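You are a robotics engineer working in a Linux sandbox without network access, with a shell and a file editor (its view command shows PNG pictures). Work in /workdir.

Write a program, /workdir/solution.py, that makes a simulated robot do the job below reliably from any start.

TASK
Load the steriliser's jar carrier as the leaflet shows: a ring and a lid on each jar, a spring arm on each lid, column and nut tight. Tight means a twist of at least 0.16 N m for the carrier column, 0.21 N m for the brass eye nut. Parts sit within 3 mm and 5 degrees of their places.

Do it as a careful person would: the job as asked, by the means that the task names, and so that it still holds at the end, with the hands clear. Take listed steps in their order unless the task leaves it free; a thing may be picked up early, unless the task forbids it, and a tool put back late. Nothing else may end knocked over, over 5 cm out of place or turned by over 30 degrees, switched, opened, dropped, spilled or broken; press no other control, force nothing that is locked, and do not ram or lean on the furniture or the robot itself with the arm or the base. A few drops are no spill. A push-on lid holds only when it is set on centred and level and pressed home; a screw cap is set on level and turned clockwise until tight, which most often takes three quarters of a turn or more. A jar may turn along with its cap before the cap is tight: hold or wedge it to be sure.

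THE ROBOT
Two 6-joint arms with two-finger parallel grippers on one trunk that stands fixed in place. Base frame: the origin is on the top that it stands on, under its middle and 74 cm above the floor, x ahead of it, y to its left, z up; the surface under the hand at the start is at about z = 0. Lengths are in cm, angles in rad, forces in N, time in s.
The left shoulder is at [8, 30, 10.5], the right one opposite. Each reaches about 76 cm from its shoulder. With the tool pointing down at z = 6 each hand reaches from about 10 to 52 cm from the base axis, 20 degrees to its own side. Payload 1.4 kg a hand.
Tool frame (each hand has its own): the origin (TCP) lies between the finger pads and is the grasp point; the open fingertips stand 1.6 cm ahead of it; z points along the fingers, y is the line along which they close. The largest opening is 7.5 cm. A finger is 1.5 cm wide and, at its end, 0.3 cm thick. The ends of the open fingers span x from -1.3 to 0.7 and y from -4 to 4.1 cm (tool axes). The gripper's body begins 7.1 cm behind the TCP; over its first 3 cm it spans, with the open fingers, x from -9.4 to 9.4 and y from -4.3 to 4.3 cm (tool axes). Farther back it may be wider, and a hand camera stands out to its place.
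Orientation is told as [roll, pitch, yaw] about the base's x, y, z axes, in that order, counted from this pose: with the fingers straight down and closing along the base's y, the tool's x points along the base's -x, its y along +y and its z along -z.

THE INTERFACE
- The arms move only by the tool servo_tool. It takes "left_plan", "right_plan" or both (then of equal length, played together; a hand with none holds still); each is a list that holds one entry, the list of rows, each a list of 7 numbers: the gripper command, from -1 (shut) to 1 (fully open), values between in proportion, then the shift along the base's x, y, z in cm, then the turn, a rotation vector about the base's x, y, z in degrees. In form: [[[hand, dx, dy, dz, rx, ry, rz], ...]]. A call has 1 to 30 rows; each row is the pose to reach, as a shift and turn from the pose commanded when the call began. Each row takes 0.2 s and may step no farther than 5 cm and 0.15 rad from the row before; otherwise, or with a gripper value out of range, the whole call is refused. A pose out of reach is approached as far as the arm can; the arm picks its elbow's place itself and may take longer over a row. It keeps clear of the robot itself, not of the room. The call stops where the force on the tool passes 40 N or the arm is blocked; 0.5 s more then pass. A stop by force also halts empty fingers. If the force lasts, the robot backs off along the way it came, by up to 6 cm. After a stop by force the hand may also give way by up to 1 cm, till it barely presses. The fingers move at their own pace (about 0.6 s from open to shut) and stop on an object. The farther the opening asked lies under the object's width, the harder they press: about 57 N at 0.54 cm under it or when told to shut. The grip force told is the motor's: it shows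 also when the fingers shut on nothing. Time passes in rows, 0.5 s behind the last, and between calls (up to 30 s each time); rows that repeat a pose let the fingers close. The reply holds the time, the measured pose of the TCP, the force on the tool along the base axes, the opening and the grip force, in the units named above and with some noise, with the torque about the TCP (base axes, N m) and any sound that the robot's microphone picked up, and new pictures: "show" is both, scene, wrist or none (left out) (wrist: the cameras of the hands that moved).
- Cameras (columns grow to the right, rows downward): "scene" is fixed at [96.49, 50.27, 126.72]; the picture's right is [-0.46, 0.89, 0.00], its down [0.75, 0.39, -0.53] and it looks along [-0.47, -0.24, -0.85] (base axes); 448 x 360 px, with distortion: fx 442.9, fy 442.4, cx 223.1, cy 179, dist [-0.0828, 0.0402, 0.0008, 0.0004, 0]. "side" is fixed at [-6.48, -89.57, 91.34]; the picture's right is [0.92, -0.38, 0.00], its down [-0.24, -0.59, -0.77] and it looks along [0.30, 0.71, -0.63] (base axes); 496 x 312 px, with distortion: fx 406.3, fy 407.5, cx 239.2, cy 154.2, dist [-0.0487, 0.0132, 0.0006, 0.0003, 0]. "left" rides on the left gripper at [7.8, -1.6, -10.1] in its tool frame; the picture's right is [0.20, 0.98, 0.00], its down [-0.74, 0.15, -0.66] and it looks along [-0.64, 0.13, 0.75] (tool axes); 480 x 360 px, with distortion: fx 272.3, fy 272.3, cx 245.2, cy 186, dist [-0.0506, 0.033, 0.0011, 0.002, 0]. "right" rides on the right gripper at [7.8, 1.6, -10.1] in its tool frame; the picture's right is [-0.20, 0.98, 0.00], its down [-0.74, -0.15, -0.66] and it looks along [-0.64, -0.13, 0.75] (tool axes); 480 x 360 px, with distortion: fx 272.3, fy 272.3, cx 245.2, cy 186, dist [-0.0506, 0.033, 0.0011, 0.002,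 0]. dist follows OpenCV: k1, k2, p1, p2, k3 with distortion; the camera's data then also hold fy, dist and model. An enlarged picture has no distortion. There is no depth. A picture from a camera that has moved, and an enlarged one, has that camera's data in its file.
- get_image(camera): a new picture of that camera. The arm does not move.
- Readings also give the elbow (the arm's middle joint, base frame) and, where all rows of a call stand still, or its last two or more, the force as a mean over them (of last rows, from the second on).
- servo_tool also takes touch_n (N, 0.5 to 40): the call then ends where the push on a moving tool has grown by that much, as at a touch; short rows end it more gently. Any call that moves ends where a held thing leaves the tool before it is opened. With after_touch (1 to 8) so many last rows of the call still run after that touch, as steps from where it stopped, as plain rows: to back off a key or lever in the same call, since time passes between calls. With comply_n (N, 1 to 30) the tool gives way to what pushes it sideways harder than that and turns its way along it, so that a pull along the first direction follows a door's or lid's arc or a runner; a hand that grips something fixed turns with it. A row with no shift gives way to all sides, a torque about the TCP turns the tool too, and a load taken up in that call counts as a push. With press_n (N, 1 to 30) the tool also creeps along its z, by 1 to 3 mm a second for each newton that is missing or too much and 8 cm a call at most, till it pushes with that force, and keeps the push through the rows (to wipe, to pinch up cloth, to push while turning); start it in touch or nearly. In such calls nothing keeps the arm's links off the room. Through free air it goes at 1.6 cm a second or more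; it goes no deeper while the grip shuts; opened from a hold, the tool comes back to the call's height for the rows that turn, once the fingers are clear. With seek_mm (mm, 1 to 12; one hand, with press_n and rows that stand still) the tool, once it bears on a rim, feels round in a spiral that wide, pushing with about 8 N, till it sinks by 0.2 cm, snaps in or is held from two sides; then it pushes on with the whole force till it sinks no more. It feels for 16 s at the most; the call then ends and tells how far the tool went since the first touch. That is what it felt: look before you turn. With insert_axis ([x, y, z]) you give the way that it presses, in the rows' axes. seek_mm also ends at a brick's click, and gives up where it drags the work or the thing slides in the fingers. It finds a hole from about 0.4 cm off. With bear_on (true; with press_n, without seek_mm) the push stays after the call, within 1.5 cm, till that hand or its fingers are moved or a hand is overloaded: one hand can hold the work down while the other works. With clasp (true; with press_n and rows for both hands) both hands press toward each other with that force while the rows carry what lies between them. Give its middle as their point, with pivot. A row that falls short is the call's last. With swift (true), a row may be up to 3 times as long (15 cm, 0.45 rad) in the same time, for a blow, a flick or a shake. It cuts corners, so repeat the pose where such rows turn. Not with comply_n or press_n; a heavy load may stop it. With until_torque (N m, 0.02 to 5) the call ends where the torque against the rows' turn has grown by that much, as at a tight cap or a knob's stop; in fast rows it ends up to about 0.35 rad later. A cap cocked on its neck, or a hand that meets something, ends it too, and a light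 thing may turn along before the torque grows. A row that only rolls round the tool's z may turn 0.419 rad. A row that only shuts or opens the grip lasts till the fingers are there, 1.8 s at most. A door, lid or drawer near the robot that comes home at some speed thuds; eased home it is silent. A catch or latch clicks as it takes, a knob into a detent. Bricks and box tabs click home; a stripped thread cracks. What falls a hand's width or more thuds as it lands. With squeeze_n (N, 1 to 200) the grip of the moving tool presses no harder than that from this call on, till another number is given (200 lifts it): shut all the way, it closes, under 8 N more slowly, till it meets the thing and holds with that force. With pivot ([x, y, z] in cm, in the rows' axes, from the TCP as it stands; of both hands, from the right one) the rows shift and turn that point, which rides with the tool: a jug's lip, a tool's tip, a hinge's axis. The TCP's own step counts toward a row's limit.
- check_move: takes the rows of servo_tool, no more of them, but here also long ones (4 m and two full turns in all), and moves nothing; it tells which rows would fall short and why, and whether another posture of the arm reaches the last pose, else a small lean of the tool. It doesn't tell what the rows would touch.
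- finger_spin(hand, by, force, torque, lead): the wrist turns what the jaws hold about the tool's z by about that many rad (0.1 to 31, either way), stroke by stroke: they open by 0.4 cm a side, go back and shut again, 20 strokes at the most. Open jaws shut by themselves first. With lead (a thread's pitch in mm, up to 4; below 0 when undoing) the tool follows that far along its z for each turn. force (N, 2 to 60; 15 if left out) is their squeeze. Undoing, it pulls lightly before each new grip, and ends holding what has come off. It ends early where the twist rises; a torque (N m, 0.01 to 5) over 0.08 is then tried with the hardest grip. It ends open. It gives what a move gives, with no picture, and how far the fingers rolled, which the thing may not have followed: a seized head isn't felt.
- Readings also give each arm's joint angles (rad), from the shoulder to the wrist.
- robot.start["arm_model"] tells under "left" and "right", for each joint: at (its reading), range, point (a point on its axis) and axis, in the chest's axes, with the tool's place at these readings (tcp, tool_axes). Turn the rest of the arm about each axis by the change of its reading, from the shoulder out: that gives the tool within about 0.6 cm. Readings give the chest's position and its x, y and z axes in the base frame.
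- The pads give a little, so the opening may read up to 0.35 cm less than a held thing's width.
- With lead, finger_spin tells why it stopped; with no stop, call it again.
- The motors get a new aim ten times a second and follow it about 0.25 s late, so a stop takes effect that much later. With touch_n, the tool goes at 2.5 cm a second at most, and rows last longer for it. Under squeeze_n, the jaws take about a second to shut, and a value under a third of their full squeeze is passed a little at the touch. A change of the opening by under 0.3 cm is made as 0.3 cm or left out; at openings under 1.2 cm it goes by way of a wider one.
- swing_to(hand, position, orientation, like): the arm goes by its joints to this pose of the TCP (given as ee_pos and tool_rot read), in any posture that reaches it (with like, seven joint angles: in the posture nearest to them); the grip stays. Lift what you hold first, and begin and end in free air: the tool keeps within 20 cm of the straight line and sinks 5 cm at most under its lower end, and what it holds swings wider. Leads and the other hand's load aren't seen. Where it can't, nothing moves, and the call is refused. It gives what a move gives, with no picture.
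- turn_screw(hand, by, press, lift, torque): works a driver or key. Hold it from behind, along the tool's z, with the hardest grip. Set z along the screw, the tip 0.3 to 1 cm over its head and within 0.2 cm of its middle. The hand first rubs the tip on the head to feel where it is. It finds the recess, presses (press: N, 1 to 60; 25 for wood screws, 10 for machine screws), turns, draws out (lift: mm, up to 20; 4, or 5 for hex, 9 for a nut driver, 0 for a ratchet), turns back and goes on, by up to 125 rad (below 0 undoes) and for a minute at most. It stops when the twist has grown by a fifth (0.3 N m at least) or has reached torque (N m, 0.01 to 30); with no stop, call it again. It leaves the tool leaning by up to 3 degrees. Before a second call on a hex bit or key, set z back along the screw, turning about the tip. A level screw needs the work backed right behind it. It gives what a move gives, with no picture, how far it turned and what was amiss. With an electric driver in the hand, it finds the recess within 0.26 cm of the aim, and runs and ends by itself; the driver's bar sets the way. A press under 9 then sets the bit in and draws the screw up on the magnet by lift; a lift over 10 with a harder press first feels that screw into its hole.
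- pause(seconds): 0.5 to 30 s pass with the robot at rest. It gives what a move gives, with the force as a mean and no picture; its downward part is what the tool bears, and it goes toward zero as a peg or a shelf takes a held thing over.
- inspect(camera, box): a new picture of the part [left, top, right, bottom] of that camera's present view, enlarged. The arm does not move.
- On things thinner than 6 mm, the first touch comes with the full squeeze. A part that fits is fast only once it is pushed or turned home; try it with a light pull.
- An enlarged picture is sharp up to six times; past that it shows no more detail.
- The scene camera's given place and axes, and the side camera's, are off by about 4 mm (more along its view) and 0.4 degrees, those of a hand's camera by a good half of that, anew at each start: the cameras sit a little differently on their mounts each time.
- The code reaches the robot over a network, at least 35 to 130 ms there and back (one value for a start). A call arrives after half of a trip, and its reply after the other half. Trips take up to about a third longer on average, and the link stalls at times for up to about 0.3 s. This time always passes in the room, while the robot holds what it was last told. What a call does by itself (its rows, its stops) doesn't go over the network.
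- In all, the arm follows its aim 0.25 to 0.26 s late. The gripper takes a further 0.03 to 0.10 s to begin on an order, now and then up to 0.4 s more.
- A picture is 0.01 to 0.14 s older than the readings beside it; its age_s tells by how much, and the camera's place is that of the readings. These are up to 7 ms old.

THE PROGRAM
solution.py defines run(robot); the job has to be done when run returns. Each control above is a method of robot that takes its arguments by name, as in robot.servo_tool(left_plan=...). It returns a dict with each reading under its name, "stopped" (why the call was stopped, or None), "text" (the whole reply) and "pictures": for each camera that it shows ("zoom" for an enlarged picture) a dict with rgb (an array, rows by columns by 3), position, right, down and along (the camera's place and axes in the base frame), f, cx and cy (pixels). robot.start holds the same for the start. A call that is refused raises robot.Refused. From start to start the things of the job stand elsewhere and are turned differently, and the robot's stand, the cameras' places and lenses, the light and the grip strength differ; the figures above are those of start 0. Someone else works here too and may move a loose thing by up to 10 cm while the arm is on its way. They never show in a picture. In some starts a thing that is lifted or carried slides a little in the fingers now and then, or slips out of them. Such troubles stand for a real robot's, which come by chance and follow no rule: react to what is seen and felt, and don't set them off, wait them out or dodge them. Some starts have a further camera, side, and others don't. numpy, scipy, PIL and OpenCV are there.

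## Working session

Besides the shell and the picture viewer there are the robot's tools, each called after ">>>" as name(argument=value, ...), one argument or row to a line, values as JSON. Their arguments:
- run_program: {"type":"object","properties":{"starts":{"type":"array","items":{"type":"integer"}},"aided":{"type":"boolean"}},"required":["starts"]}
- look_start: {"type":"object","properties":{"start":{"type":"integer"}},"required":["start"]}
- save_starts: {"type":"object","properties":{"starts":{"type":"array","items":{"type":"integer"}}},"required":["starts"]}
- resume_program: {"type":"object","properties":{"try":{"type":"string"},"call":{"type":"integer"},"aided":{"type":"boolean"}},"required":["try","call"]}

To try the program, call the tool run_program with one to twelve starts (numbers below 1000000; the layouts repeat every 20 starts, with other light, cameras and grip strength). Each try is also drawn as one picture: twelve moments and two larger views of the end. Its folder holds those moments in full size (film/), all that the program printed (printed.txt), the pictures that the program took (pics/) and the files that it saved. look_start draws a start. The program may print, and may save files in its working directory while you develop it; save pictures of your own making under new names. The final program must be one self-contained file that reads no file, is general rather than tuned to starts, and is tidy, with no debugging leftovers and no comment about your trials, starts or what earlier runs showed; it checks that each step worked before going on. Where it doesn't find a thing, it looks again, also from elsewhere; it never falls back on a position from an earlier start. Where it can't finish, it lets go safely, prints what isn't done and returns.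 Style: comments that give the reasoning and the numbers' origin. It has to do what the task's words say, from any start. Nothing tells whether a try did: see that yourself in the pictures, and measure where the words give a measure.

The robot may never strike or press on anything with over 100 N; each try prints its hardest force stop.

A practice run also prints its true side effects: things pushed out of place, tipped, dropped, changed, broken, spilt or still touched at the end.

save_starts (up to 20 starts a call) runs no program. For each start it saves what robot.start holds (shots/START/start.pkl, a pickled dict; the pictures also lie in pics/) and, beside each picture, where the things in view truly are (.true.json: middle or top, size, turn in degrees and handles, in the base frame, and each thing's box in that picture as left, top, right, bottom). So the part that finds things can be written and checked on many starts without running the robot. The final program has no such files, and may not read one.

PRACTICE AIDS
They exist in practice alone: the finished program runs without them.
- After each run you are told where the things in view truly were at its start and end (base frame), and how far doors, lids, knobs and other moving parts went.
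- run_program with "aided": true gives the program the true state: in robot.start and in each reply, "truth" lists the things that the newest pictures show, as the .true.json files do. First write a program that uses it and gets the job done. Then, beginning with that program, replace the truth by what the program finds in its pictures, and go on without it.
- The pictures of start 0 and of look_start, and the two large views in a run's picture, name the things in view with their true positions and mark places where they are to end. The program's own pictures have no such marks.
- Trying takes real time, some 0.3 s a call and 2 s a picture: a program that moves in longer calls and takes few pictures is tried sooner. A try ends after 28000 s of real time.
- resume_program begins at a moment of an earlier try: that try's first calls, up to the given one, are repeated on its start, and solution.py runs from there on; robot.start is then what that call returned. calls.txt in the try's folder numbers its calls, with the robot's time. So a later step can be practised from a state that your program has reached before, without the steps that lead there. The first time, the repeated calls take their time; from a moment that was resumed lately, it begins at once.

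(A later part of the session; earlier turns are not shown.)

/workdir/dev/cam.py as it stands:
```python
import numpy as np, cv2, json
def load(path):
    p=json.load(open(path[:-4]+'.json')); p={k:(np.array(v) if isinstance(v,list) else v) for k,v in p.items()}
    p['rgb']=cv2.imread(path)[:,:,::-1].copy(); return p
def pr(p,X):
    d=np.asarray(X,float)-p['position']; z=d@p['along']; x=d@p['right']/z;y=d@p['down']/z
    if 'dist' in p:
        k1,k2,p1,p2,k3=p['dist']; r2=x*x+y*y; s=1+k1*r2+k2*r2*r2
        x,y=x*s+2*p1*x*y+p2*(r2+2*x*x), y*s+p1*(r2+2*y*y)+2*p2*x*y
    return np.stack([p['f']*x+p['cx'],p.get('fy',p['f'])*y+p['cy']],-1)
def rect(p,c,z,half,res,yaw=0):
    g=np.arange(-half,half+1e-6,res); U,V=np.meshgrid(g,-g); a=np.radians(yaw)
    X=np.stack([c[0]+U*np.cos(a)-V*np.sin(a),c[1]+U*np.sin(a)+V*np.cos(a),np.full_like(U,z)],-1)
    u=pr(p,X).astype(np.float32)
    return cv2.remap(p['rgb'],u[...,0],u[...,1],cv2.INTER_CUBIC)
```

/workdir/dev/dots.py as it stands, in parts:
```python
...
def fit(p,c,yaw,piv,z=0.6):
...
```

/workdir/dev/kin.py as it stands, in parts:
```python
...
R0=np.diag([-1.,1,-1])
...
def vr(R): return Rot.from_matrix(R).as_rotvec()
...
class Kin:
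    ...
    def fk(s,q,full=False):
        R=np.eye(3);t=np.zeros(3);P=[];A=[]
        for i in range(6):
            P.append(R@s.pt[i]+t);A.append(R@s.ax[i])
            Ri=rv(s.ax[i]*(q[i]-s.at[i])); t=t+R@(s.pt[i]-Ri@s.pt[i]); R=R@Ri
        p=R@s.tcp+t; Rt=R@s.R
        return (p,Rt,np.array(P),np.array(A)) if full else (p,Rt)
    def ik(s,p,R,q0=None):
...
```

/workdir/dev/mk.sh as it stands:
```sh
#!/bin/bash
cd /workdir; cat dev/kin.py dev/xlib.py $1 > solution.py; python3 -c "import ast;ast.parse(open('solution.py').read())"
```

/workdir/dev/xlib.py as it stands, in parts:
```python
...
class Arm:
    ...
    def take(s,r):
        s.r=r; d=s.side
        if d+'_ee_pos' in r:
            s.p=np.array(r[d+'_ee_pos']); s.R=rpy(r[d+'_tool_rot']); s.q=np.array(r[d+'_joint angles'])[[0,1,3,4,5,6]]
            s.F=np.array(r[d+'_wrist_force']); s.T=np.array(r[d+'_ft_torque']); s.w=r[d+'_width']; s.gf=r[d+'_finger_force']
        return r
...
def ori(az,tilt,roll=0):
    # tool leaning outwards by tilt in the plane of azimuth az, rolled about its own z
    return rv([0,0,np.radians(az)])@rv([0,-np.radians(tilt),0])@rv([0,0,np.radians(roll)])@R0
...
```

>>> run_program(
  starts=[2,5],
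  aided=true,
)

```text
start 2: the program ran to its end; ended at 144 s after 186 calls; force stops 0; side effects: none; picture: runs/004_start2/film.png
truly, at the start (base frame, cm): round carrier base middle [36.0, 18.6, 1.0], turned -170.0 degrees; small cherry jar middle [27.8, 58.0, 4.3], turned -85.0 degrees; rubber jar ring middle [26.8, -1.0, 1.8], turned -90.0 degrees; glass jar lid middle [35.8, -10.5, 1.5], turned -90.0 degrees; small cherry jar middle [25.9, 42.5, 4.3], turned 98.0 degrees; rubber jar ring middle [26.8, -10.5, 1.8], turned -90.0 degrees; glass jar lid middle [36.8, -26.3, 1.2], turned 70.0 degrees; small cherry jar middle [34.9, 59.7, 4.3], turned -85.0 degrees; rubber jar ring middle [26.8, -20.0, 1.8], turned -90.0 degrees; glass jar lid middle [44.8, -1.0, 1.5], turned -90.0 degrees; small cherry jar middle [50.0, 62.5, 4.0], turned 126.0 degrees; rubber jar ring middle [35.8, -1.0, 1.8], turned -90.0 degrees; glass jar lid middle [44.8, -10.5, 1.5], turned -90.0 degrees; four-armed lid spring middle [42.5, 40.3, 1.5], turned 88.0 degrees; carrier column middle [24.4, 38.0, 2.3], turned 86.0 degrees; brass eye nut middle [61.3, -7.9, 1.4], turned -106.0 degrees
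truly, at the end (base frame, cm): round carrier base middle [27.5, 20.5, 1.0], turned -171.0 degrees; small cherry jar middle [27.8, 58.0, 4.3], turned -85.0 degrees; rubber jar ring middle [26.8, -1.0, 1.8], turned -90.0 degrees; glass jar lid middle [35.8, -10.5, 1.5], turned -90.0 degrees; small cherry jar middle [25.9, 42.5, 4.3], turned 98.0 degrees; rubber jar ring middle [26.8, -10.5, 1.8], turned -90.0 degrees; glass jar lid middle [36.8, -26.3, 1.2], turned 70.0 degrees; small cherry jar middle [34.9, 59.7, 4.3], turned -85.0 degrees; rubber jar ring middle [26.8, -20.0, 1.8], turned -90.0 degrees; glass jar lid middle [44.8, -1.0, 1.5], turned -90.0 degrees; small cherry jar middle [50.0, 62.5, 4.0], turned 126.0 degrees; rubber jar ring middle [35.8, -1.0, 1.8], turned -90.0 degrees; glass jar lid middle [44.8, -10.5, 1.5], turned -90.0 degrees; four-armed lid spring middle [42.5, 40.3, 1.5], turned 88.0 degrees; carrier column middle [24.4, 38.0, 2.3], turned 86.0 degrees; brass eye nut middle [61.3, -7.9, 1.4], turned -106.0 degrees
clock: 1.1
left_ee_pos: [30.85, 20.22, 10.05]
left_tool_rot: [-0.019, 0.04, -0.345]
left_wrist_force: [2.9, -1.4, 1.7]
left_ft_torque: [-0.06, 0.09, 0.07]
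left_width: 7.5
left_finger_force: 0.1
left_joint angles: [0.361, 0.188, 0.0, 1.723, 1.269, 1.552, 0.014]
left_elbow: [12.49, 27.52, 36.41]
right_ee_pos: [39.89, -29.22, 12.27]
right_tool_rot: [0.019, 0.007, -0.009]
right_wrist_force: [-0.8, -0.3, -0.3]
right_ft_torque: [-0.01, 0.0, 0.03]
right_width: 7.5
right_finger_force: 0.0
right_joint angles: [0.01, 0.443, 0.0, 1.292, 1.414, 1.552, 0.019]
right_elbow: [19.3, -29.92, 34.4]
chest position: [0.0, -0.01, 10.51]
chest axes: [[1.0, 0.0, 0.0], [0.0, 1.0, 0.0], [0.0, 0.0, 1.0]]
skip 3
skip 11
skip 12

start 5: the program ran to its end; ended at 138 s after 184 calls; force stops 0; side effects: none; picture: runs/004_start5/film.png
truly, at the start (base frame, cm): round carrier base middle [27.5, 29.6, 1.0], turned -89.0 degrees; small cherry jar middle [1.1, 64.2, 3.5], turned -106.0 degrees; rubber jar ring middle [21.7, 12.7, 1.8], turned -91.0 degrees; glass jar lid middle [28.7, 1.3, 1.5], turned -180.0 degrees; small cherry jar middle [12.6, 62.6, 3.5], turned 12.0 degrees; rubber jar ring middle [21.5, 3.2, 1.8], turned -91.0 degrees; glass jar lid middle [34.2, -10.4, 1.5], turned 144.0 degrees; small cherry jar middle [30.8, 70.5, 4.3], turned -90.0 degrees; rubber jar ring middle [21.4, -6.3, 1.8], turned -91.0 degrees; glass jar lid middle [39.7, 12.4, 1.5], turned -91.0 degrees; small cherry jar middle [39.8, 70.5, 4.3], turned -90.0 degrees; rubber jar ring middle [30.7, 12.5, 1.8], turned -91.0 degrees; glass jar lid middle [45.3, -3.9, 1.2], turned 73.0 degrees; four-armed lid spring middle [33.6, 46.5, 1.5], turned 75.0 degrees; carrier column middle [12.8, 49.5, 1.4], turned 91.0 degrees; brass eye nut middle [38.2, -3.6, 2.2], turned 24.0 degrees
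truly, at the end (base frame, cm): round carrier base middle [27.5, 29.6, 1.0], turned -89.0 degrees; small cherry jar middle [1.1, 64.2, 3.5], turned -106.0 degrees; rubber jar ring middle [21.7, 12.7, 1.8], turned -91.0 degrees; glass jar lid middle [28.7, 1.3, 1.5], turned -180.0 degrees; small cherry jar middle [12.6, 62.6, 3.5], turned 12.0 degrees; rubber jar ring middle [21.5, 3.2, 1.8], turned -91.0 degrees; glass jar lid middle [34.2, -10.4, 1.5], turned 144.0 degrees; small cherry jar middle [30.8, 70.5, 4.3], turned -90.0 degrees; rubber jar ring middle [21.4, -6.3, 1.8], turned -91.0 degrees; glass jar lid middle [39.7, 12.4, 1.5], turned -91.0 degrees; small cherry jar middle [39.8, 70.5, 4.3], turned -90.0 degrees; rubber jar ring middle [30.7, 12.5, 1.8], turned -91.0 degrees; glass jar lid middle [45.3, -3.9, 1.2], turned 73.0 degrees; four-armed lid spring middle [33.6, 46.5, 1.5], turned 75.0 degrees; carrier column middle [12.8, 49.5, 1.4], turned 91.0 degrees; brass eye nut middle [38.2, -3.6, 2.2], turned 24.0 degrees
clock: 1.3
left_ee_pos: [22.14, 29.39, 10.26]
left_tool_rot: [-0.016, 0.025, -0.003]
left_wrist_force: [3.0, -0.4, 1.3]
left_ft_torque: [-0.03, 0.03, 0.0]
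left_width: 7.49
left_finger_force: 0.0
left_joint angles: [0.017, -0.229, 0.0, 2.121, 1.274, 1.553, 0.014]
left_elbow: [2.0, 30.1, 36.17]
right_ee_pos: [39.94, -29.18, 12.6]
right_tool_rot: [0.019, -0.002, -0.009]
right_wrist_force: [-0.2, -0.9, 0.1]
right_ft_torque: [-0.01, 0.0, 0.01]
right_width: 7.49
right_finger_force: 0.0
right_joint angles: [0.012, 0.436, 0.0, 1.288, 1.415, 1.552, 0.021]
right_elbow: [19.11, -29.8, 34.39]
chest position: [0.01, -0.0, 10.51]
chest axes: [[1.0, 0.0001, 0.0], [-0.0001, 1.0, 0.0], [0.0, 0.0, 1.0]]
skip 3
skip 4
skip 11
skip 12
```

```bash
cd /workdir; python3 - <<'E'
import pickle,numpy as np,glob
np.set_printoptions(precision=1,suppress=True,linewidth=220)
for R in sorted(glob.glob('runs/00[45]_*')):
    D=pickle.load(open(R+'/D.pkl','rb')); q0=D[0]['qc']; print(R,(D[0]['q']-q0)*1000, (D[0]['qm']-q0)*1000)
    for j in range(6):
        d=D[1+22*j:23+22*j]
        print(j,'cmd',np.array([(x['qc']-q0)[j]*1000 for x in d])); print('  q  ',np.array([(x['q']-q0)[j]*1000 for x in d]))
    print('dt',np.diff([x['t'] for x in D])[:10])
E
```

```text
runs/004_start2 [ -0.1  21.  -13.9  19.4 -15.8  13.9] [  0.4  21.4 -14.5  18.8 -16.4  14.2]
0 cmd [  5.  10.  15.  20.  25.  30.  25.  20.  15.  10.   5.   0.  -5. -10. -15. -20. -25. -30. -20. -10.   0.   0.]
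  q   [  3.9   3.9   4.9   6.9  13.9  18.9  20.9  18.9  15.9  15.9  10.9  11.9   4.9  -0.1  -0.1 -10.1 -16.1 -17.1 -17.1 -10.1 -10.1 -10.1]
1 cmd [  5.  10.  15.  20.  25.  30.  25.  20.  15.  10.   5.   0.  -5. -10. -15. -20. -25. -30. -20. -10.   0.   0.]
  q   [18. 18. 18. 20. 20. 20. 20. 20. 20. 20. 18. 18. 18. 18. 16. 11.  8. -3. -3. -1. -1. -1.]
2 cmd [  5.  10.  15.  20.  25.  30.  25.  20.  15.  10.   5.   0.  -5. -10. -15. -20. -25. -30. -20. -10.   0.   0.]
  q   [-5.9 -3.9  5.1  5.1 14.1 14.1 14.1 14.1 14.1 14.1 14.1 12.1 12.1 12.1  3.1  1.1 -6.9 -6.9 -6.9 -6.9 -6.9 -6.9]
3 cmd [ 12.  24.  36.  48.  60.  72.  60.  48.  36.  24.  12.   0. -12. -24. -36. -48. -60. -72. -48. -24.   0.   0.]
  q   [ 10.4  12.4  13.4  26.4  40.4  48.4  54.4  52.4  50.4  47.4  33.4  19.4   8.4  -1.6 -14.6 -26.6 -34.6 -45.6 -47.6 -45.6 -17.6 -14.6]
4 cmd [ 12.  24.  36.  48.  60.  72.  60.  48.  36.  24.  12.   0. -12. -24. -36. -48. -60. -72. -48. -24.   0.   0.]
  q   [-11.8   3.2  14.2  24.2  35.2  49.2  49.2  47.2  45.2  43.2  36.2  19.2   9.2   2.2 -17.8 -25.8 -34.8 -46.8 -46.8 -43.8 -22.8 -17.8]
5 cmd [ 12.  24.  36.  48.  60.  72.  60.  48.  36.  24.  12.   0. -12. -24. -36. -48. -60. -72. -48. -24.   0.   0.]
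  q   [  6.9  13.9  22.9  34.9  46.9  58.9  60.9  58.9  51.9  36.9  23.9  16.9   2.9 -10.1 -24.1 -31.1 -44.1 -58.1 -56.1 -45.1 -19.1 -14.1]
dt [1.  0.8 0.8 0.9 0.8 0.9 1.  0.8 0.9 0.8]
runs/004_start5 [ -2.6   9.3 -13.   14.  -17.7  12.1] [ -2.9   9.8 -12.3  14.3 -17.1  10.7]
0 cmd [  5.  10.  15.  20.  25.  30.  25.  20.  15.  10.   5.   0.  -5. -10. -15. -20. -25. -30. -20. -10.   0.   0.]
  q   [ -2.6   0.4   0.4  12.4  12.4  18.4  18.4  14.4  12.4  11.4   9.4   7.4  -4.6  -4.6 -11.6 -18.6 -18.6 -28.6 -27.6 -21.6 -13.6 -11.6]
1 cmd [  5.  10.  15.  20.  25.  30.  25.  20.  15.  10.   5.   0.  -5. -10. -15. -20. -25. -30. -20. -10.   0.   0.]
  q   [  8.3   8.3   9.3   9.3  15.3  20.3  20.3  20.3  18.3  18.3  18.3  16.3  15.3  13.3   2.3  -4.7  -7.7 -11.7 -11.7 -11.7  -9.7  -9.7]
2 cmd [  5.  10.  15.  20.  25.  30.  25.  20.  15.  10.   5.   0.  -5. -10. -15. -20. -25. -30. -20. -10.   0.   0.]
  q   [-5. -5. -1.  6. 13. 18. 18. 18. 18. 18. 18. 18. 15.  9.  4. -1. -6. -6. -8. -6. -6. -6.]
3 cmd [ 12.  24.  36.  48.  60.  72.  60.  48.  36.  24.  12.   0. -12. -24. -36. -48. -60. -72. -48. -24.   0.   0.]
  q   [ 11.  11.  18.  28.  42.  54.  56.  54.  54.  46.  33.  19.   9.  -3. -17. -30. -36. -54. -54. -40. -19. -16.]
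4 cmd [ 12.  24.  36.  48.  60.  72.  60.  48.  36.  24.  12.   0. -12. -24. -36. -48. -60. -72. -48. -24.   0.   0.]
  q   [ -4.7   5.3  14.3  28.3  38.3  50.3  52.3  50.3  49.3  38.3  35.3  21.3   7.3  -4.7 -17.7 -31.7 -41.7 -55.7 -57.7 -43.7 -20.7 -20.7]
5 cmd [ 12.  24.  36.  48.  60.  72.  60.  48.  36.  24.  12.   0. -12. -24. -36. -48. -60. -72. -48. -24.   0.   0.]
  q   [  3.1  10.1  24.1  35.1  45.1  58.1  58.1  56.1  51.1  42.1  28.1  17.1   9.1  -1.9 -13.9 -25.9 -37.9 -48.9 -48.9 -37.9 -13.9  -9.9]
dt [0.8 0.8 0.8 0.9 0.8 0.8 0.9 0.8 0.9 0.8]
```

```bash
cd /workdir; cat > dev/a2.py <<'E'
import sys,pickle; sys.path.insert(0,'dev')
from dots import *
np.set_printoptions(precision=2,suppress=True,linewidth=200)
for R in sys.argv[1:]:
  L=pickle.load(open(R+'/log.pkl','rb')); out=[]
  for e in L:
    if not (e['name'].startswith('base') or e['name'][0]=='j' and e['name'][1].isdigit()): continue
    p=dict(e['pic']); p['rgb']=cv2.imread(R+'/%s.png'%e['name'])[:,:,::-1].copy()
    b=[t for t in e['truth'] if 'base' in t['name']][0]
    f=fit(p,np.array(b['centre'][:2]),b['yaw'],e['p'])
    if f is None: print(e['name'],'none'); continue
    n,x,r,m=f
    print(e['name'],b['centre'][0],n,m,round(r,2),'dp',x[:3],'dr',np.degrees(x[3:]),e['q'])
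    out.append(dict(e,x=x,n=n,m=m,b=b))
  pickle.dump(out,open(R+'/fit.pkl','wb'))
E
python3 dev/a2.py runs/004_start2 runs/004_start5; python3 dev/a2.py runs/003_start0 >/dev/null
```

```text
j0_007 36.0 103 103 0.11 dp [ 0.15  0.03 -0.05] dr [0.69 0.69 0.92] [0.38 0.19 1.74 1.24 1.55 0.01]
j0_013 36.0 101 101 0.12 dp [ 0.08 -0.16 -0.05] dr [0.62 0.62 0.49] [0.38 0.19 1.74 1.24 1.55 0.01]
j0_019 36.0 104 104 0.14 dp [ 0.07 -0.18 -0.04] dr [0.57 0.65 0.48] [0.35 0.19 1.74 1.24 1.55 0.01]
j0_022 36.0 102 102 0.13 dp [ 0.13 -0.02 -0.05] dr [0.66 0.66 0.88] [0.35 0.18 1.74 1.24 1.55 0.01]
j0_023 36.0 100 100 0.13 dp [ 0.13 -0.02 -0.05] dr [0.67 0.66 0.88] [0.35 0.18 1.74 1.24 1.55 0.01]
j1_029 36.0 105 105 0.14 dp [ 0.16 -0.01 -0.01] dr [0.6  0.55 0.89] [0.36 0.19 1.74 1.24 1.55 0.01]
j1_035 36.0 105 105 0.14 dp [ 0.15 -0.02 -0.06] dr [0.65 0.64 0.89] [0.36 0.18 1.74 1.24 1.55 0.01]
j1_041 36.0 107 107 0.14 dp [ 0.12 -0.01 -0.08] dr [0.65 0.69 0.82] [0.36 0.16 1.74 1.24 1.56 0.01]
j1_044 36.0 105 105 0.12 dp [ 0.13  0.01 -0.03] dr [0.63 0.62 0.85] [0.36 0.17 1.74 1.24 1.56 0.01]
j1_045 36.0 106 106 0.13 dp [ 0.13  0.01 -0.03] dr [0.62 0.61 0.85] [0.36 0.17 1.74 1.24 1.56 0.01]
j2_051 36.0 105 105 0.17 dp [ 0.16 -0.02 -0.01] dr [0.6  0.58 0.85] [0.36 0.17 1.76 1.24 1.56 0.01]
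j2_057 36.0 105 105 0.17 dp [ 0.15 -0.02 -0.03] dr [0.63 0.58 0.84] [0.36 0.17 1.76 1.24 1.56 0.01]
j2_063 36.0 107 107 0.13 dp [ 0.09  0.   -0.03] dr [0.61 0.66 0.83] [0.36 0.17 1.74 1.24 1.56 0.01]
j2_066 36.0 107 107 0.13 dp [ 0.11 -0.02 -0.02] dr [0.62 0.64 0.8 ] [0.36 0.17 1.74 1.24 1.56 0.01]
j2_067 36.0 107 107 0.14 dp [ 0.11 -0.02 -0.02] dr [0.63 0.64 0.8 ] [0.36 0.17 1.74 1.24 1.56 0.01]
j3_073 36.0 101 101 0.21 dp [ 0.33  0.02 -0.05] dr [-0.03  0.25  0.69] [0.36 0.17 1.74 1.28 1.56 0.01]
j3_079 36.0 105 105 0.15 dp [ 0.11  0.02 -0.  ] dr [0.69 0.72 0.83] [0.36 0.17 1.74 1.25 1.56 0.01]
j3_085 36.0 108 108 0.12 dp [ 0.01  0.   -0.02] dr [0.68 0.78 0.81] [0.36 0.17 1.74 1.19 1.56 0.01]
j3_088 36.0 106 106 0.13 dp [ 0.23 -0.06 -0.03] dr [0.56 0.34 0.81] [0.36 0.17 1.74 1.21 1.56 0.01]
j3_089 36.0 106 106 0.13 dp [ 0.22 -0.05 -0.03] dr [0.57 0.37 0.81] [0.36 0.17 1.74 1.22 1.56 0.01]
j4_095 36.0 108 108 0.17 dp [ 0.16 -0.16 -0.05] dr [0.43 0.41 0.7 ] [0.36 0.17 1.74 1.22 1.62 0.01]
j4_101 36.0 109 109 0.14 dp [ 0.21  0.   -0.04] dr [0.85 0.29 0.79] [0.36 0.17 1.74 1.22 1.59 0.01]
j4_107 36.0 105 105 0.12 dp [ 0.24  0.07 -0.04] dr [0.89 0.35 0.84] [0.36 0.17 1.74 1.22 1.52 0.01]
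j4_110 36.0 106 106 0.14 dp [ 0.21 -0.07 -0.03] dr [0.41 0.45 0.86] [0.36 0.17 1.74 1.22 1.55 0.01]
j4_111 36.0 105 105 0.17 dp [ 0.21  0.01 -0.02] dr [0.23 0.48 0.78] [0.36 0.17 1.74 1.22 1.55 0.01]
j5_117 36.0 106 106 0.11 dp [ 0.2  -0.03 -0.04] dr [0.58 0.47 0.64] [0.36 0.17 1.74 1.22 1.55 0.06]
j5_123 36.0 106 106 0.13 dp [ 0.18 -0.07 -0.04] dr [0.55 0.44 0.8 ] [0.36 0.17 1.74 1.22 1.56 0.02]
j5_129 36.0 107 107 0.16 dp [ 0.15 -0.09 -0.03] dr [0.56 0.46 0.74] [ 0.36  0.17  1.74  1.22  1.56 -0.06]
j5_132 36.0 102 102 0.18 dp [ 0.19  0.04 -0.03] dr [0.14 0.49 0.47] [ 0.36  0.17  1.74  1.22  1.56 -0.02]
j5_133 36.0 105 105 0.14 dp [ 0.19 -0.05 -0.06] dr [0.56 0.42 0.66] [ 0.36  0.17  1.74  1.22  1.56 -0.01]
base00 36.0 106 106 0.12 dp [ 0.26 -0.07 -0.17] dr [0.39 0.28 0.63] [0.38 0.17 1.72 1.29 1.56 0.02]
base01 32.8 91 91 0.11 dp [-1.63  0.46 -0.  ] dr [ 0.64  0.86 -0.09] [0.38 0.28 1.72 1.13 1.58 0.03]
base02 27.5 86 86 0.09 dp [ 0.35  0.42 -0.23] dr [0.98 0.36 0.09] [0.38 0.3  1.58 1.3  1.58 1.73]
base04 27.5 114 114 0.13 dp [-0.02  0.18 -0.17] dr [0.84 0.24 1.13] [ 0.55 -0.65  1.95  1.46  1.63  0.25]
base05 27.5 94 94 0.07 dp [-0.23  0.12 -0.24] dr [1.   1.05 0.48] [ 0.53 -0.79  2.36  1.11  1.64  0.14]
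base06 27.5 55 55 0.3 dp [ 0.49 -0.21 -0.19] dr [ 0.1  -0.51  0.49] [0.69 0.32 1.7  1.19 1.96 0.33]
base07 27.5 63 63 0.22 dp [ 0.29 -0.08 -0.01] dr [0.79 0.63 0.51] [ 0.08  0.3   1.7   1.27  1.23 -0.3 ]
base08 27.5 86 86 0.09 dp [ 0.55  0.02 -0.18] dr [ 0.58 -0.23 -0.11] [0.81 0.33 1.52 1.41 1.92 1.47]
base09 27.5 74 74 0.09 dp [ 0.06 -0.1   0.04] dr [0.36 0.76 0.77] [-0.09  0.23  1.68  1.35  1.18 -1.44]
base10 27.5 51 51 0.19 dp [ 0.51 -0.01 -0.15] dr [-0.26  0.62 -0.  ] [ 0.35  0.57  1.39  1.39  1.51 -0.08]
base13 27.5 94 94 0.22 dp [ 0.17 -0.02  0.11] dr [0.37 0.47 0.47] [0.39 0.16 1.66 1.36 1.57 0.05]
j0_007 27.5 104 105 0.09 dp [-0.28 -0.08 -0.32] dr [-2.3  -3.27 -0.47] [ 0.04 -0.23  2.12  1.26  1.55  0.01]
j0_013 27.5 110 111 0.09 dp [-0.27 -0.14 -0.34] dr [-2.27 -3.3  -0.8 ] [ 0.03 -0.23  2.12  1.26  1.55  0.  ]
j0_019 27.5 107 107 0.09 dp [-0.24 -0.12 -0.29] dr [-2.15 -3.36 -0.79] [-0.01 -0.23  2.12  1.26  1.55  0.01]
j0_022 27.5 108 108 0.13 dp [-0.29 -0.06 -0.31] dr [-2.19 -3.34 -0.46] [ 0.01 -0.23  2.13  1.26  1.55  0.  ]
j0_023 27.5 109 109 0.13 dp [-0.29 -0.06 -0.32] dr [-2.19 -3.34 -0.46] [ 0.01 -0.23  2.13  1.26  1.55  0.  ]
j1_029 27.5 106 106 0.09 dp [-0.27 -0.05 -0.32] dr [-2.26 -3.36 -0.47] [ 0.02 -0.22  2.12  1.26  1.56  0.  ]
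j1_035 27.5 107 107 0.09 dp [-0.26 -0.11 -0.33] dr [-2.29 -3.28 -0.58] [ 0.02 -0.22  2.13  1.26  1.56  0.  ]
j1_041 27.5 114 114 0.13 dp [-0.25 -0.14 -0.29] dr [-2.22 -3.29 -0.78] [ 0.02 -0.25  2.13  1.25  1.56  0.  ]
j1_044 27.5 113 114 0.09 dp [-0.26 -0.11 -0.31] dr [-2.22 -3.36 -0.69] [ 0.02 -0.25  2.13  1.26  1.56  0.  ]
j1_045 27.5 111 112 0.08 dp [-0.27 -0.11 -0.3 ] dr [-2.21 -3.35 -0.69] [ 0.02 -0.25  2.13  1.26  1.56  0.  ]
j2_051 27.5 102 103 0.08 dp [-0.27 -0.11 -0.32] dr [-2.28 -3.37 -0.61] [ 0.02 -0.25  2.15  1.26  1.56  0.  ]
j2_057 27.5 102 103 0.08 dp [-0.28 -0.14 -0.35] dr [-2.28 -3.33 -0.65] [ 0.02 -0.25  2.15  1.26  1.56  0.  ]
j2_063 27.5 113 113 0.09 dp [-0.29 -0.14 -0.31] dr [-2.22 -3.34 -0.78] [ 0.02 -0.25  2.13  1.26  1.56  0.  ]
j2_066 27.5 114 114 0.12 dp [-0.29 -0.09 -0.33] dr [-2.23 -3.34 -0.64] [ 0.02 -0.24  2.13  1.25  1.56  0.  ]
j2_067 27.5 113 113 0.12 dp [-0.28 -0.09 -0.33] dr [-2.22 -3.33 -0.62] [ 0.02 -0.24  2.13  1.25  1.56  0.  ]
j3_073 27.5 104 105 0.1 dp [-0.19 -0.15 -0.38] dr [-2.26 -3.62 -0.69] [ 0.02 -0.24  2.13  1.3   1.56  0.  ]
j3_079 27.5 108 109 0.09 dp [-0.3  -0.12 -0.32] dr [-2.19 -3.31 -0.79] [ 0.02 -0.24  2.13  1.26  1.56  0.  ]
j3_085 27.5 113 113 0.09 dp [-0.27 -0.06 -0.22] dr [-2.09 -3.33 -0.77] [ 0.02 -0.24  2.13  1.19  1.56  0.  ]
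j3_088 27.5 114 115 0.09 dp [-0.2  -0.07 -0.29] dr [-2.13 -3.47 -0.74] [ 0.02 -0.24  2.13  1.23  1.56  0.  ]
j3_089 27.5 114 115 0.08 dp [-0.21 -0.07 -0.29] dr [-2.14 -3.44 -0.74] [ 0.02 -0.24  2.13  1.23  1.56  0.  ]
j4_095 27.5 111 111 0.1 dp [-0.24 -0.13 -0.28] dr [-2.26 -3.35 -0.69] [ 0.02 -0.24  2.13  1.23  1.62  0.  ]
j4_101 27.5 110 111 0.09 dp [-0.25 -0.01 -0.31] dr [-1.93 -3.37 -0.72] [ 0.02 -0.24  2.13  1.24  1.59  0.  ]
j4_107 27.5 111 112 0.09 dp [-0.24 -0.05 -0.27] dr [-1.9  -3.47 -0.79] [ 0.02 -0.24  2.13  1.23  1.51  0.  ]
j4_110 27.5 109 110 0.09 dp [-0.24 -0.1  -0.29] dr [-2.21 -3.45 -0.68] [ 0.02 -0.24  2.13  1.24  1.55  0.  ]
j4_111 27.5 109 111 0.08 dp [-0.24 -0.1  -0.29] dr [-2.22 -3.44 -0.68] [ 0.02 -0.24  2.13  1.24  1.55  0.  ]
j5_117 27.5 114 114 0.25 dp [-0.26 -0.13 -0.15] dr [-2.21 -2.88 -0.8 ] [ 0.02 -0.24  2.13  1.24  1.56  0.06]
j5_123 27.5 111 112 0.09 dp [-0.25 -0.08 -0.3 ] dr [-2.19 -3.36 -0.6 ] [ 0.02 -0.24  2.13  1.24  1.56  0.02]
j5_129 27.5 112 112 0.13 dp [-0.24 -0.06 -0.31] dr [-2.2  -3.36 -0.52] [ 0.02 -0.24  2.13  1.24  1.56 -0.05]
j5_132 27.5 112 112 0.15 dp [-0.26 -0.08 -0.3 ] dr [-2.16 -3.52 -0.66] [ 0.02 -0.24  2.13  1.24  1.56 -0.01]
j5_133 27.5 111 111 0.25 dp [-0.21 -0.08 -0.17] dr [-2.18 -2.87 -0.58] [ 0.02 -0.24  2.13  1.24  1.56 -0.01]
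base00 27.5 108 108 0.13 dp [-0.17 -0.13 -0.34] dr [-2.42 -3.49 -0.6 ] [ 0.05 -0.25  2.1   1.31  1.56  0.03]
base01 27.5 99 100 0.19 dp [-0.35 -0.15 -0.32] dr [-2.33 -2.81 -0.83] [ 0.04 -0.09  2.15  1.09  1.57  0.04]
base02 27.5 108 108 0.14 dp [-0.18 -0.46  0.13] dr [-2.54 -3.01 -0.66] [ 0.06 -0.1   2.    1.29  1.58  1.75]
base05 27.5 38 41 0.1 dp [-1.98  1.78  0.26] dr [-2.62 -2.67 -1.48] [ 0.36 -1.11  2.49  1.24  1.78  0.6 ]
base06 27.5 80 89 0.19 dp [ 0.58 -0.61 -0.73] dr [-3.79 -1.66  0.31] [ 0.5  -0.01  2.13  1.24  1.95  0.54]
base07 27.5 96 96 0.13 dp [ 0.02  0.56 -0.48] dr [-0.16 -4.64 -0.17] [-0.39 -0.04  2.09  1.24  1.24 -0.43]
base08 27.5 58 79 0.13 dp [-0.82  2.54 -0.42] dr [-4.11 -0.62 -0.37] [0.66 0.01 1.9  1.43 1.9  1.63]
base09 27.5 76 76 0.12 dp [ 0.25  1.   -0.39] dr [ 0.72 -4.91  0.2 ] [-0.62 -0.07  2.    1.44  1.2  -1.64]
base10 27.5 105 105 0.24 dp [-0.21  0.01 -0.7 ] dr [-2.63 -3.67 -0.11] [ 0.02  0.19  1.94  1.26  1.53 -0.06]
base13 27.5 116 117 0.08 dp [-0.26 -0.11 -0.24] dr [-2.39 -3.29 -0.72] [ 0.07 -0.24  2.04  1.31  1.57  0.05]
```

```bash
cd /workdir; cat > dev/a3.py <<'E'
import sys,pickle; sys.path.insert(0,'dev')
from dots import *
from kin import *
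np.set_printoptions(precision=2,suppress=True,linewidth=200)
for R,st,bad in (('runs/004_start2',2,['base01']),('runs/004_start5',5,['base05','base08']),('runs/003_start0',0,[])):
    k=Kin(pickle.load(open(f'shots/{st}/start.pkl','rb')),'left')
    F=[e for e in pickle.load(open(R+'/fit.pkl','rb')) if e['name'] not in bad and (e['name'][0]=='b' or e['name'] in('j0_007','j0_019','j3_073','j3_085'))]
    def res(x,mode):
        out=[]
        for e in F:
            p,Rt,P,A=k.fk(e['q'],True)
            w=(A*x[:6,None]).sum(0); d=(np.cross(A,p-P)*x[:6,None]).sum(0)
            # camera mount
            cam=Rt@np.array([7.8,-1.6,-10.1]); wc=Rt@x[6:9]; w=w+wc; d=d+Rt@x[9:12]+np.cross(wc,-cam)
            R5=np.c_[A[4],np.cross(A[5],A[4]),A[5]]
            R4=np.c_[A[4],np.cross(A[3],A[4]),A[3]]
            if 'l5' in mode: d=d+R5@x[12:15]
            if 'tcp' in mode: w=w+R5@x[15:18]
            if 'wtcp' in mode: w=w+x[18:21]
            if 'l4' in mode: w=w+R4@x[21:24]
            if 'jt' in mode: w=w+(A[3:]*x[24:27,None]).sum(0)
            if 'w' in mode: d=d+x[27:30]
            out.append(np.r_[(d-e['x'][:3])/0.1,np.degrees(w-e['x'][3:])/0.2])
        pri=np.r_[x[:6]/0.05,x[6:9]/0.005,x[9:12]/0.15,x[12:15]/2,x[15:27]/0.06,x[27:30]/0.5]
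        return np.r_[np.ravel(out),pri]
    for mode in ([],['l5'],['tcp'],['wtcp'],['jt'],['w'],['l5','tcp'],['tcp','w']):
        s=least_squares(res,np.zeros(30),args=(mode,)); r=s.fun[:-30].reshape(-1,6)
        x=s.x
        print(st,mode,'rms mm',np.sqrt((r[:,:3]**2).mean()).round(2),'deg',(0.2*np.sqrt((r[:,3:]**2).mean())).round(2),'dq',np.degrees(x[:6]),'cam',np.degrees(x[6:9]),x[9:12],'ex',x[12:15][np.abs(x[12:15])>1e-6],np.degrees(x[15:27][np.abs(x[15:27])>1e-6]),x[27:][np.abs(x[27:])>1e-6])
E
python3 dev/a3.py
```

```text
2 [] rms mm 1.56 deg 0.33 dq [-0.19  0.64 -0.53  0.56  0.45  0.44] cam [ 0.15 -0.08  0.09] [-0.16 -0.1   0.04] ex [] [] []
2 ['l5'] rms mm 1.5 deg 0.33 dq [-0.43 -0.04  0.07  0.68  0.53  0.18] cam [ 0.23 -0.1   0.06] [-0.12 -0.06  0.  ] ex [ 0.37 -0.18 -0.12] [] []
2 ['tcp'] rms mm 1.55 deg 0.33 dq [-0.41  0.64 -0.53  0.55 -0.    0.76] cam [ 0.21 -0.07  0.04] [-0.16 -0.04  0.04] ex [] [ 0.52  0.01 -0.58] []
2 ['wtcp'] rms mm 1.55 deg 0.32 dq [ 0.04  0.31 -0.21  0.18  0.82 -0.06] cam [ 0.19 -0.19  0.11] [-0.13 -0.13  0.05] ex [] [-0.13  0.6   0.74] []
2 ['jt'] rms mm 1.53 deg 0.33 dq [-0.39  0.23 -0.16  0.1   0.02  0.75] cam [ 0.22 -0.1   0.04] [-0.14 -0.04  0.05] ex [] [ 0.53  0.5  -0.56] []
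2 ['w'] rms mm 1.01 deg 0.33 dq [-0.36  0.08 -1.61  2.25  0.5   0.26] cam [ 0.2  -0.12  0.07] [-0.12 -0.08 -0.15] ex [] [] [ 0.23 -0.22 -0.96]
2 ['l5', 'tcp'] rms mm 1.5 deg 0.32 dq [-0.4  -0.07  0.15  1.01  0.81  0.66] cam [ 0.22 -0.08  0.03] [-0.12 -0.04  0.  ] ex [ 0.54 -0.25 -0.11] [-0.29 -0.41 -0.49] []
2 ['tcp', 'w'] rms mm 0.98 deg 0.32 dq [-0.43  0.28 -1.64  2.48  0.15  0.81] cam [ 0.22 -0.08  0.04] [-0.12 -0.05 -0.19] ex [] [ 0.37 -0.43 -0.66] [ 0.33 -0.19 -0.93]
5 [] rms mm 2.64 deg 0.19 dq [-1.26 -2.48  2.96 -4.01 -2.12 -1.94] cam [-0.04  0.1  -0.04] [ 0.41  0.03 -0.35] ex [] [] []
5 ['l5'] rms mm 2.41 deg 0.19 dq [-0.33  1.65  1.07 -6.34 -2.38 -0.99] cam [-0.25  0.16 -0.01] [ 0.27 -0.01 -0.01] ex [-1.93  0.44  0.96] [] []
5 ['tcp'] rms mm 2.53 deg 0.19 dq [-0.21 -2.19  2.73 -3.8  -0.65 -0.5 ] cam [-0.28  0.15 -0.04] [ 0.4   0.01 -0.35] ex [] [-1.78 -0.36 -0.42] []
5 ['wtcp'] rms mm 2.59 deg 0.19 dq [-0.66 -2.7   3.09 -4.19 -1.33 -2.44] cam [-0.21  0.09  0.03] [ 0.42 -0.07 -0.35] ex [] [-0.94  0.28  1.22] []
5 ['jt'] rms mm 2.51 deg 0.19 dq [-0.32 -0.56  1.73 -2.67 -0.81 -0.6 ] cam [-0.27  0.15 -0.04] [ 0.38  0.01 -0.36] ex [] [-2.12 -1.6  -0.42] []
5 ['w'] rms mm 1.87 deg 0.19 dq [-1.3  -0.72 -2.4  -0.45 -2.12 -2.01] cam [-0.04  0.13 -0.07] [0.18 0.1  0.09] ex [] [] [-1.23 -0.08 -1.25]
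5 ['l5', 'tcp'] rms mm 2.39 deg 0.19 dq [-0.14  1.27  1.33 -6.23 -0.84 -0.51] cam [-0.3   0.16 -0.03] [ 0.28  0.01 -0.01] ex [-1.76  0.05  0.95] [-1.6  -0.02 -0.32] []
5 ['tcp', 'w'] rms mm 1.79 deg 0.18 dq [-0.6  -0.73 -2.24 -0.62 -0.69 -1.66] cam [-0.22  0.15 -0.06] [0.19 0.07 0.08] ex [] [-1.65 -0.03  0.35] [-1.2  -0.24 -1.18]
0 [] rms mm 0.7 deg 0.15 dq [ 0.66 -1.18  1.93 -1.99  0.56  0.67] cam [-0.09 -0.47 -0.05] [-0.1   0.07 -0.1 ] ex [] [] []
0 ['l5'] rms mm 0.59 deg 0.15 dq [ 0.19 -0.05  1.6  -2.81  0.57  0.2 ] cam [-0.08 -0.45 -0.05] [-0.11  0.08 -0.  ] ex [-0.53 -0.23  0.44] [] []
0 ['tcp'] rms mm 0.65 deg 0.15 dq [ 0.49 -0.41  1.28 -1.25  0.27 -0.23] cam [-0.08 -0.45 -0.01] [-0.11  0.03 -0.1 ] ex [] [ 0.31 -0.88  0.77] []
0 ['wtcp'] rms mm 0.66 deg 0.14 dq [ 0.38 -0.48  1.33 -1.3   0.09  0.26] cam [-0.05 -0.4  -0.05] [-0.12  0.07 -0.1 ] ex [] [-0.11 -0.98  0.13] []
0 ['jt'] rms mm 0.65 deg 0.15 dq [ 0.49 -0.4   1.27 -1.24  0.27 -0.23] cam [-0.08 -0.45 -0.01] [-0.11  0.03 -0.1 ] ex [] [-0.89  0.3   0.77] []
0 ['w'] rms mm 0.62 deg 0.15 dq [ 0.26 -0.64  1.16 -1.77  0.57  0.26] cam [-0.08 -0.46 -0.06] [-0.12  0.09 -0.11] ex [] [] [-0.35  0.01 -0.12]
0 ['l5', 'tcp'] rms mm 0.59 deg 0.15 dq [ 0.21 -0.1   1.65 -2.49  0.69 -0.48] cam [-0.08 -0.45 -0.01] [-0.11  0.04 -0.  ] ex [-0.37 -0.26  0.43] [-0.12 -0.33  0.74] []
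0 ['tcp', 'w'] rms mm 0.61 deg 0.15 dq [ 0.26 -0.31  0.92 -1.26  0.59 -0.53] cam [-0.08 -0.45 -0.01] [-0.12  0.04 -0.11] ex [] [-0.02 -0.62  0.84] [-0.27 -0.06 -0.11]
```

```bash
cd /workdir; python3 - <<'E'
import sys,pickle,glob; sys.path.insert(0,'dev')
from kin import *
np.set_printoptions(precision=3,suppress=True,linewidth=220)
for R,st in (('runs/004_start2',2),('runs/004_start5',5)):
    k=Kin(pickle.load(open(f'shots/{st}/start.pkl','rb')),'left')
    D=pickle.load(open(R+'/D.pkl','rb')); S=[];TT=[]
    for d in D:
        p,Rt,P,A=k.fk(d['q'],True); tau=np.cross(A,p-P)@d['F']/100+A@d['T']
        S.append(d['qc']-d['q']);TT.append(tau)
    S=np.array(S);TT=np.array(TT)
    for j in range(6):
        a,b=np.polyfit(S[:,j],TT[:,j],1); print(st,j,'slope',round(a,1),'off',round(b,2),'resid mrad',round(np.std(TT[:,j]-a*S[:,j]-b)/abs(a)*1000,1),'range',S[:,j].min().round(3),S[:,j].max().round(3),'tau',TT[:,j].min().round(2),TT[:,j].max().round(2))
E
```

```text
2 0 slope -17.7 off -0.05 resid mrad 7.9 range -0.015 0.013 tau -0.43 0.36
2 1 slope 2.5 off -0.05 resid mrad 94.6 range -0.033 0.01 tau -0.53 0.76
2 2 slope -70.7 off 0.11 resid mrad 6.0 range -0.023 0.016 tau -1.76 1.43
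2 3 slope 7.0 off -0.12 resid mrad 57.3 range -0.026 0.024 tau -1.14 0.82
2 4 slope -3.4 off 0.05 resid mrad 30.9 range -0.026 0.025 tau -0.31 0.26
2 5 slope -4.0 off -0.02 resid mrad 10.2 range -0.017 0.021 tau -0.14 0.11
5 0 slope -8.8 off -0.0 resid mrad 11.3 range -0.007 0.015 tau -0.27 0.25
5 1 slope 2.6 off -0.08 resid mrad 48.4 range -0.023 0.011 tau -0.3 0.41
5 2 slope -58.7 off 0.04 resid mrad 4.7 range -0.024 0.016 tau -1.31 1.67
5 3 slope -1.6 off -0.04 resid mrad 197.9 range -0.024 0.02 tau -0.82 0.92
5 4 slope -3.1 off -0.01 resid mrad 36.6 range -0.023 0.022 tau -0.34 0.22
5 5 slope -4.2 off 0.0 resid mrad 10.2 range -0.023 0.015 tau -0.16 0.13
```

```bash
cd /workdir; cat > dev/e3.py <<'E'
def run(robot):
    np.set_printoptions(precision=3,suppress=True,linewidth=200)
    L=Arm(robot,'left')
    R=ori(-20,0); p=np.array([30,21,11.])
    e=Rot.from_matrix(R@R0).as_euler('xyz')
    r=L.take(robot.swing_to(hand='left',position=list(p),orientation=list(e)))
    print(robot.check_move(left_plan=[[[1,0,0,30,0,0,0]]])); print(robot.check_move(left_plan=[[[1,0,0,0,0,0,0]]]))
    pc,Rc=p,R; qc,err=L.kin.ik(pc,Rc,L.q); q0=qc.copy()
    D=[]
    def cmd(qs):
        nonlocal pc,Rc
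        rows=[]
        for q in qs:
            p,R=L.kin.fk(q); rows.append([1,*(p-pc),*np.degrees(vr(R@Rc.T))])
        L.rows(rows); pc,Rc=p,R
        return L.kin.ik(L.p,L.R,L.q)[0]
    q=cmd([q0]); rng=np.random.default_rng(0)
    b=np.array([12,18,16,21,21,13])/1000
    for mode in range(4):
      for i in range(60):
        s=np.where(rng.random(6)<0.5+(q0-q)*8,1,-1); d=s*rng.uniform(0,0.016,6)*(rng.random(6)<0.8)
        a=d+b*np.sign(d)
        if mode==0: qs=[q+a,q+d]
        if mode==1: qs=[q+a,q+a,q+a,q+d]
        if mode==2: qs=[q+b*np.sign(d)+d*k/4 for k in range(5)]+[q+a,q+d]
        if mode==3: qs=[q+d+b*k for k in (1.4,-1.4,1.25,-1.25,1.1,-1.1,.95,-.95,.8,-.8,0)]
        q1=cmd(qs); D.append(dict(mode=mode,d=d,q=q,q1=q1)); q=q1
    pickle.dump(D,open('D.pkl','wb'))
E
dev/mk.sh dev/e3.py
```

```text
(no output)
```

>>> run_program(
  starts=[5],
)

```text
start 5: the program crashed; ended at 271 s after 185 calls; force stops 0; side effects: none; picture: runs/005_start5/film.png
truly, at the start (base frame, cm): round carrier base middle [27.5, 29.6, 1.0], turned -89.0 degrees; small cherry jar middle [1.1, 64.2, 3.5], turned -106.0 degrees; rubber jar ring middle [21.7, 12.7, 1.8], turned -91.0 degrees; glass jar lid middle [28.7, 1.3, 1.5], turned -180.0 degrees; small cherry jar middle [12.6, 62.6, 3.5], turned 12.0 degrees; rubber jar ring middle [21.5, 3.2, 1.8], turned -91.0 degrees; glass jar lid middle [34.2, -10.4, 1.5], turned 144.0 degrees; small cherry jar middle [30.8, 70.5, 4.3], turned -90.0 degrees; rubber jar ring middle [21.4, -6.3, 1.8], turned -91.0 degrees; glass jar lid middle [39.7, 12.4, 1.5], turned -91.0 degrees; small cherry jar middle [39.8, 70.5, 4.3], turned -90.0 degrees; rubber jar ring middle [30.7, 12.5, 1.8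], turned -91.0 degrees; glass jar lid middle [45.3, -3.9, 1.2], turned 73.0 degrees; four-armed lid spring middle [33.6, 46.5, 1.5], turned 75.0 degrees; carrier column middle [12.8, 49.5, 1.4], turned 91.0 degrees; brass eye nut middle [38.2, -3.6, 2.2], turned 24.0 degrees
truly, at the end (base frame, cm): round carrier base middle [27.5, 29.6, 1.0], turned -89.0 degrees; small cherry jar middle [1.1, 64.2, 3.5], turned -106.0 degrees; rubber jar ring middle [21.7, 12.7, 1.8], turned -91.0 degrees; glass jar lid middle [28.7, 1.3, 1.5], turned -180.0 degrees; small cherry jar middle [12.6, 62.6, 3.5], turned 12.0 degrees; rubber jar ring middle [21.5, 3.2, 1.8], turned -91.0 degrees; glass jar lid middle [34.2, -10.4, 1.5], turned 144.0 degrees; small cherry jar middle [30.8, 70.5, 4.3], turned -90.0 degrees; rubber jar ring middle [21.4, -6.3, 1.8], turned -91.0 degrees; glass jar lid middle [39.7, 12.4, 1.5], turned -91.0 degrees; small cherry jar middle [39.8, 70.5, 4.3], turned -90.0 degrees; rubber jar ring middle [30.7, 12.5, 1.8], turned -91.0 degrees; glass jar lid middle [45.3, -3.9, 1.2], turned 73.0 degrees; four-armed lid spring middle [33.6, 46.5, 1.5], turned 75.0 degrees; carrier column middle [12.8, 49.5, 1.4], turned 91.0 degrees; brass eye nut middle [38.2, -3.6, 2.2], turned 24.0 degrees
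{'stopped': None, 'text': 'left hand would fall short: row 1 (row 1: joint 4 at its end (1 is at the shoulder); short by 23.4 cm and 0.0 rad; no clear posture reaches the last pose from here)', 'left hand would fall short': 'row 1 (row 1: joint 4 at its end (1 is at the shoulder); short by 23.4 cm and 0.0 rad; no clear posture reaches the last pose from here)', 'pictures': {}}
{'stopped': None, 'text': 'every row is in reach', 'every row is in reach': '', 'pictures': {}}
Traceback (most recent call last):
  File "solution.py", line 111, in run
    q1=cmd(qs); D.append(dict(mode=mode,d=d,q=q,q1=q1)); q=q1
  File "solution.py", line 99, in cmd
    L.rows(rows); pc,Rc=p,R
    ~~~~~~^^^^^^
  File "solution.py", line 43, in rows
    r=s.robot.servo_tool(**{s.side+'_plan':[[list(map(float,x)) for x in rows]]},**kw)
Refused: row 2 steps farther than a row can; nothing moved
```

```bash
cd /workdir; python3 - <<'E'
import sys,pickle,glob; sys.path.insert(0,'dev')
from kin import *
np.set_printoptions(precision=1,suppress=True,linewidth=220)
R=sorted(glob.glob('runs/*'))[-1]
k=Kin(pickle.load(open(f'shots/5/start.pkl','rb')),'left')
D=pickle.load(open(R+'/D.pkl','rb'))
for m in range(4):
    E=[x for x in D if x['mode']==m]; d=np.array([x['d'] for x in E])*1000; g=np.array([x['q1']-x['q'] for x in E])*1000
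    pe=np.array([k.fk(x['q1'])[0]-k.fk(x['q']+x['d'])[0] for x in E])*10
    print('mode',m,'tcp err mm mean',pe.mean(0),'sd',pe.std(0))
    for j in range(6):
        s=''
        for lo,hi in((-16,-8),(-8,-3),(-3,-1e-9),(-1e-9,1e-9),(1e-9,3),(3,8),(8,16)):
            ok=(d[:,j]>lo)&(d[:,j]<=hi); e=(g-d)[ok,j]
            s+=' | %5.1f+-%3.1f'%(e.mean(),e.std()) if len(e) else ' |           '
        print('  ',j,s)
E
```

```text
Traceback (most recent call last):
  File "<stdin>", line 6, in <module>
FileNotFoundError: [Errno 2] No such file or directory: 'runs/005_start5/D.pkl'
```

```bash
cd /workdir; sed -i 's/qs=\[q+d+b\*k for/qs=[q+d+b*np.array([1,1,-1,1,1,1])*k for/; s/q1=cmd(qs); D.append(dict(mode=mode,d=d,q=q,q1=q1)); q=q1/q1=cmd(qs); D.append(dict(mode=mode,d=d,q=q,q1=q1)); q=q1; pickle.dump(D,open("D.pkl","wb"))/; /check_move/d' dev/e3.py; dev/mk.sh dev/e3.py
cat > dev/a4.py <<'E'
import sys,pickle,glob; sys.path.insert(0,'dev')
from kin import *
np.set_printoptions(precision=1,suppress=True,linewidth=220)
R=sorted(glob.glob('runs/*'))[-1]
k=Kin(pickle.load(open(f'shots/5/start.pkl','rb')),'left')
D=pickle.load(open(R+'/D.pkl','rb'))
for m in sorted({x['mode'] for x in D}):
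    E=[x for x in D if x['mode']==m]; d=np.array([x['d'] for x in E])*1000; g=np.array([x['q1']-x['q'] for x in E])*1000
    pe=np.array([k.fk(x['q1'])[0]-k.fk(x['q']+x['d'])[0] for x in E])*10
    print('mode',m,'tcp err mm mean',pe.mean(0),'sd',pe.std(0))
    for j in range(6):
        s=''
        for lo,hi in((-16,-8),(-8,-3),(-3,-1e-9),(-1e-9,1e-9),(1e-9,3),(3,8),(8,16)):
            ok=(d[:,j]>lo)&(d[:,j]<=hi); e=(g-d)[ok,j]
            s+=' | %5.1f+-%3.1f'%(e.mean(),e.std()) if len(e) else ' |           '
        print('  ',j,s)
E
```

```text
(no output)
```

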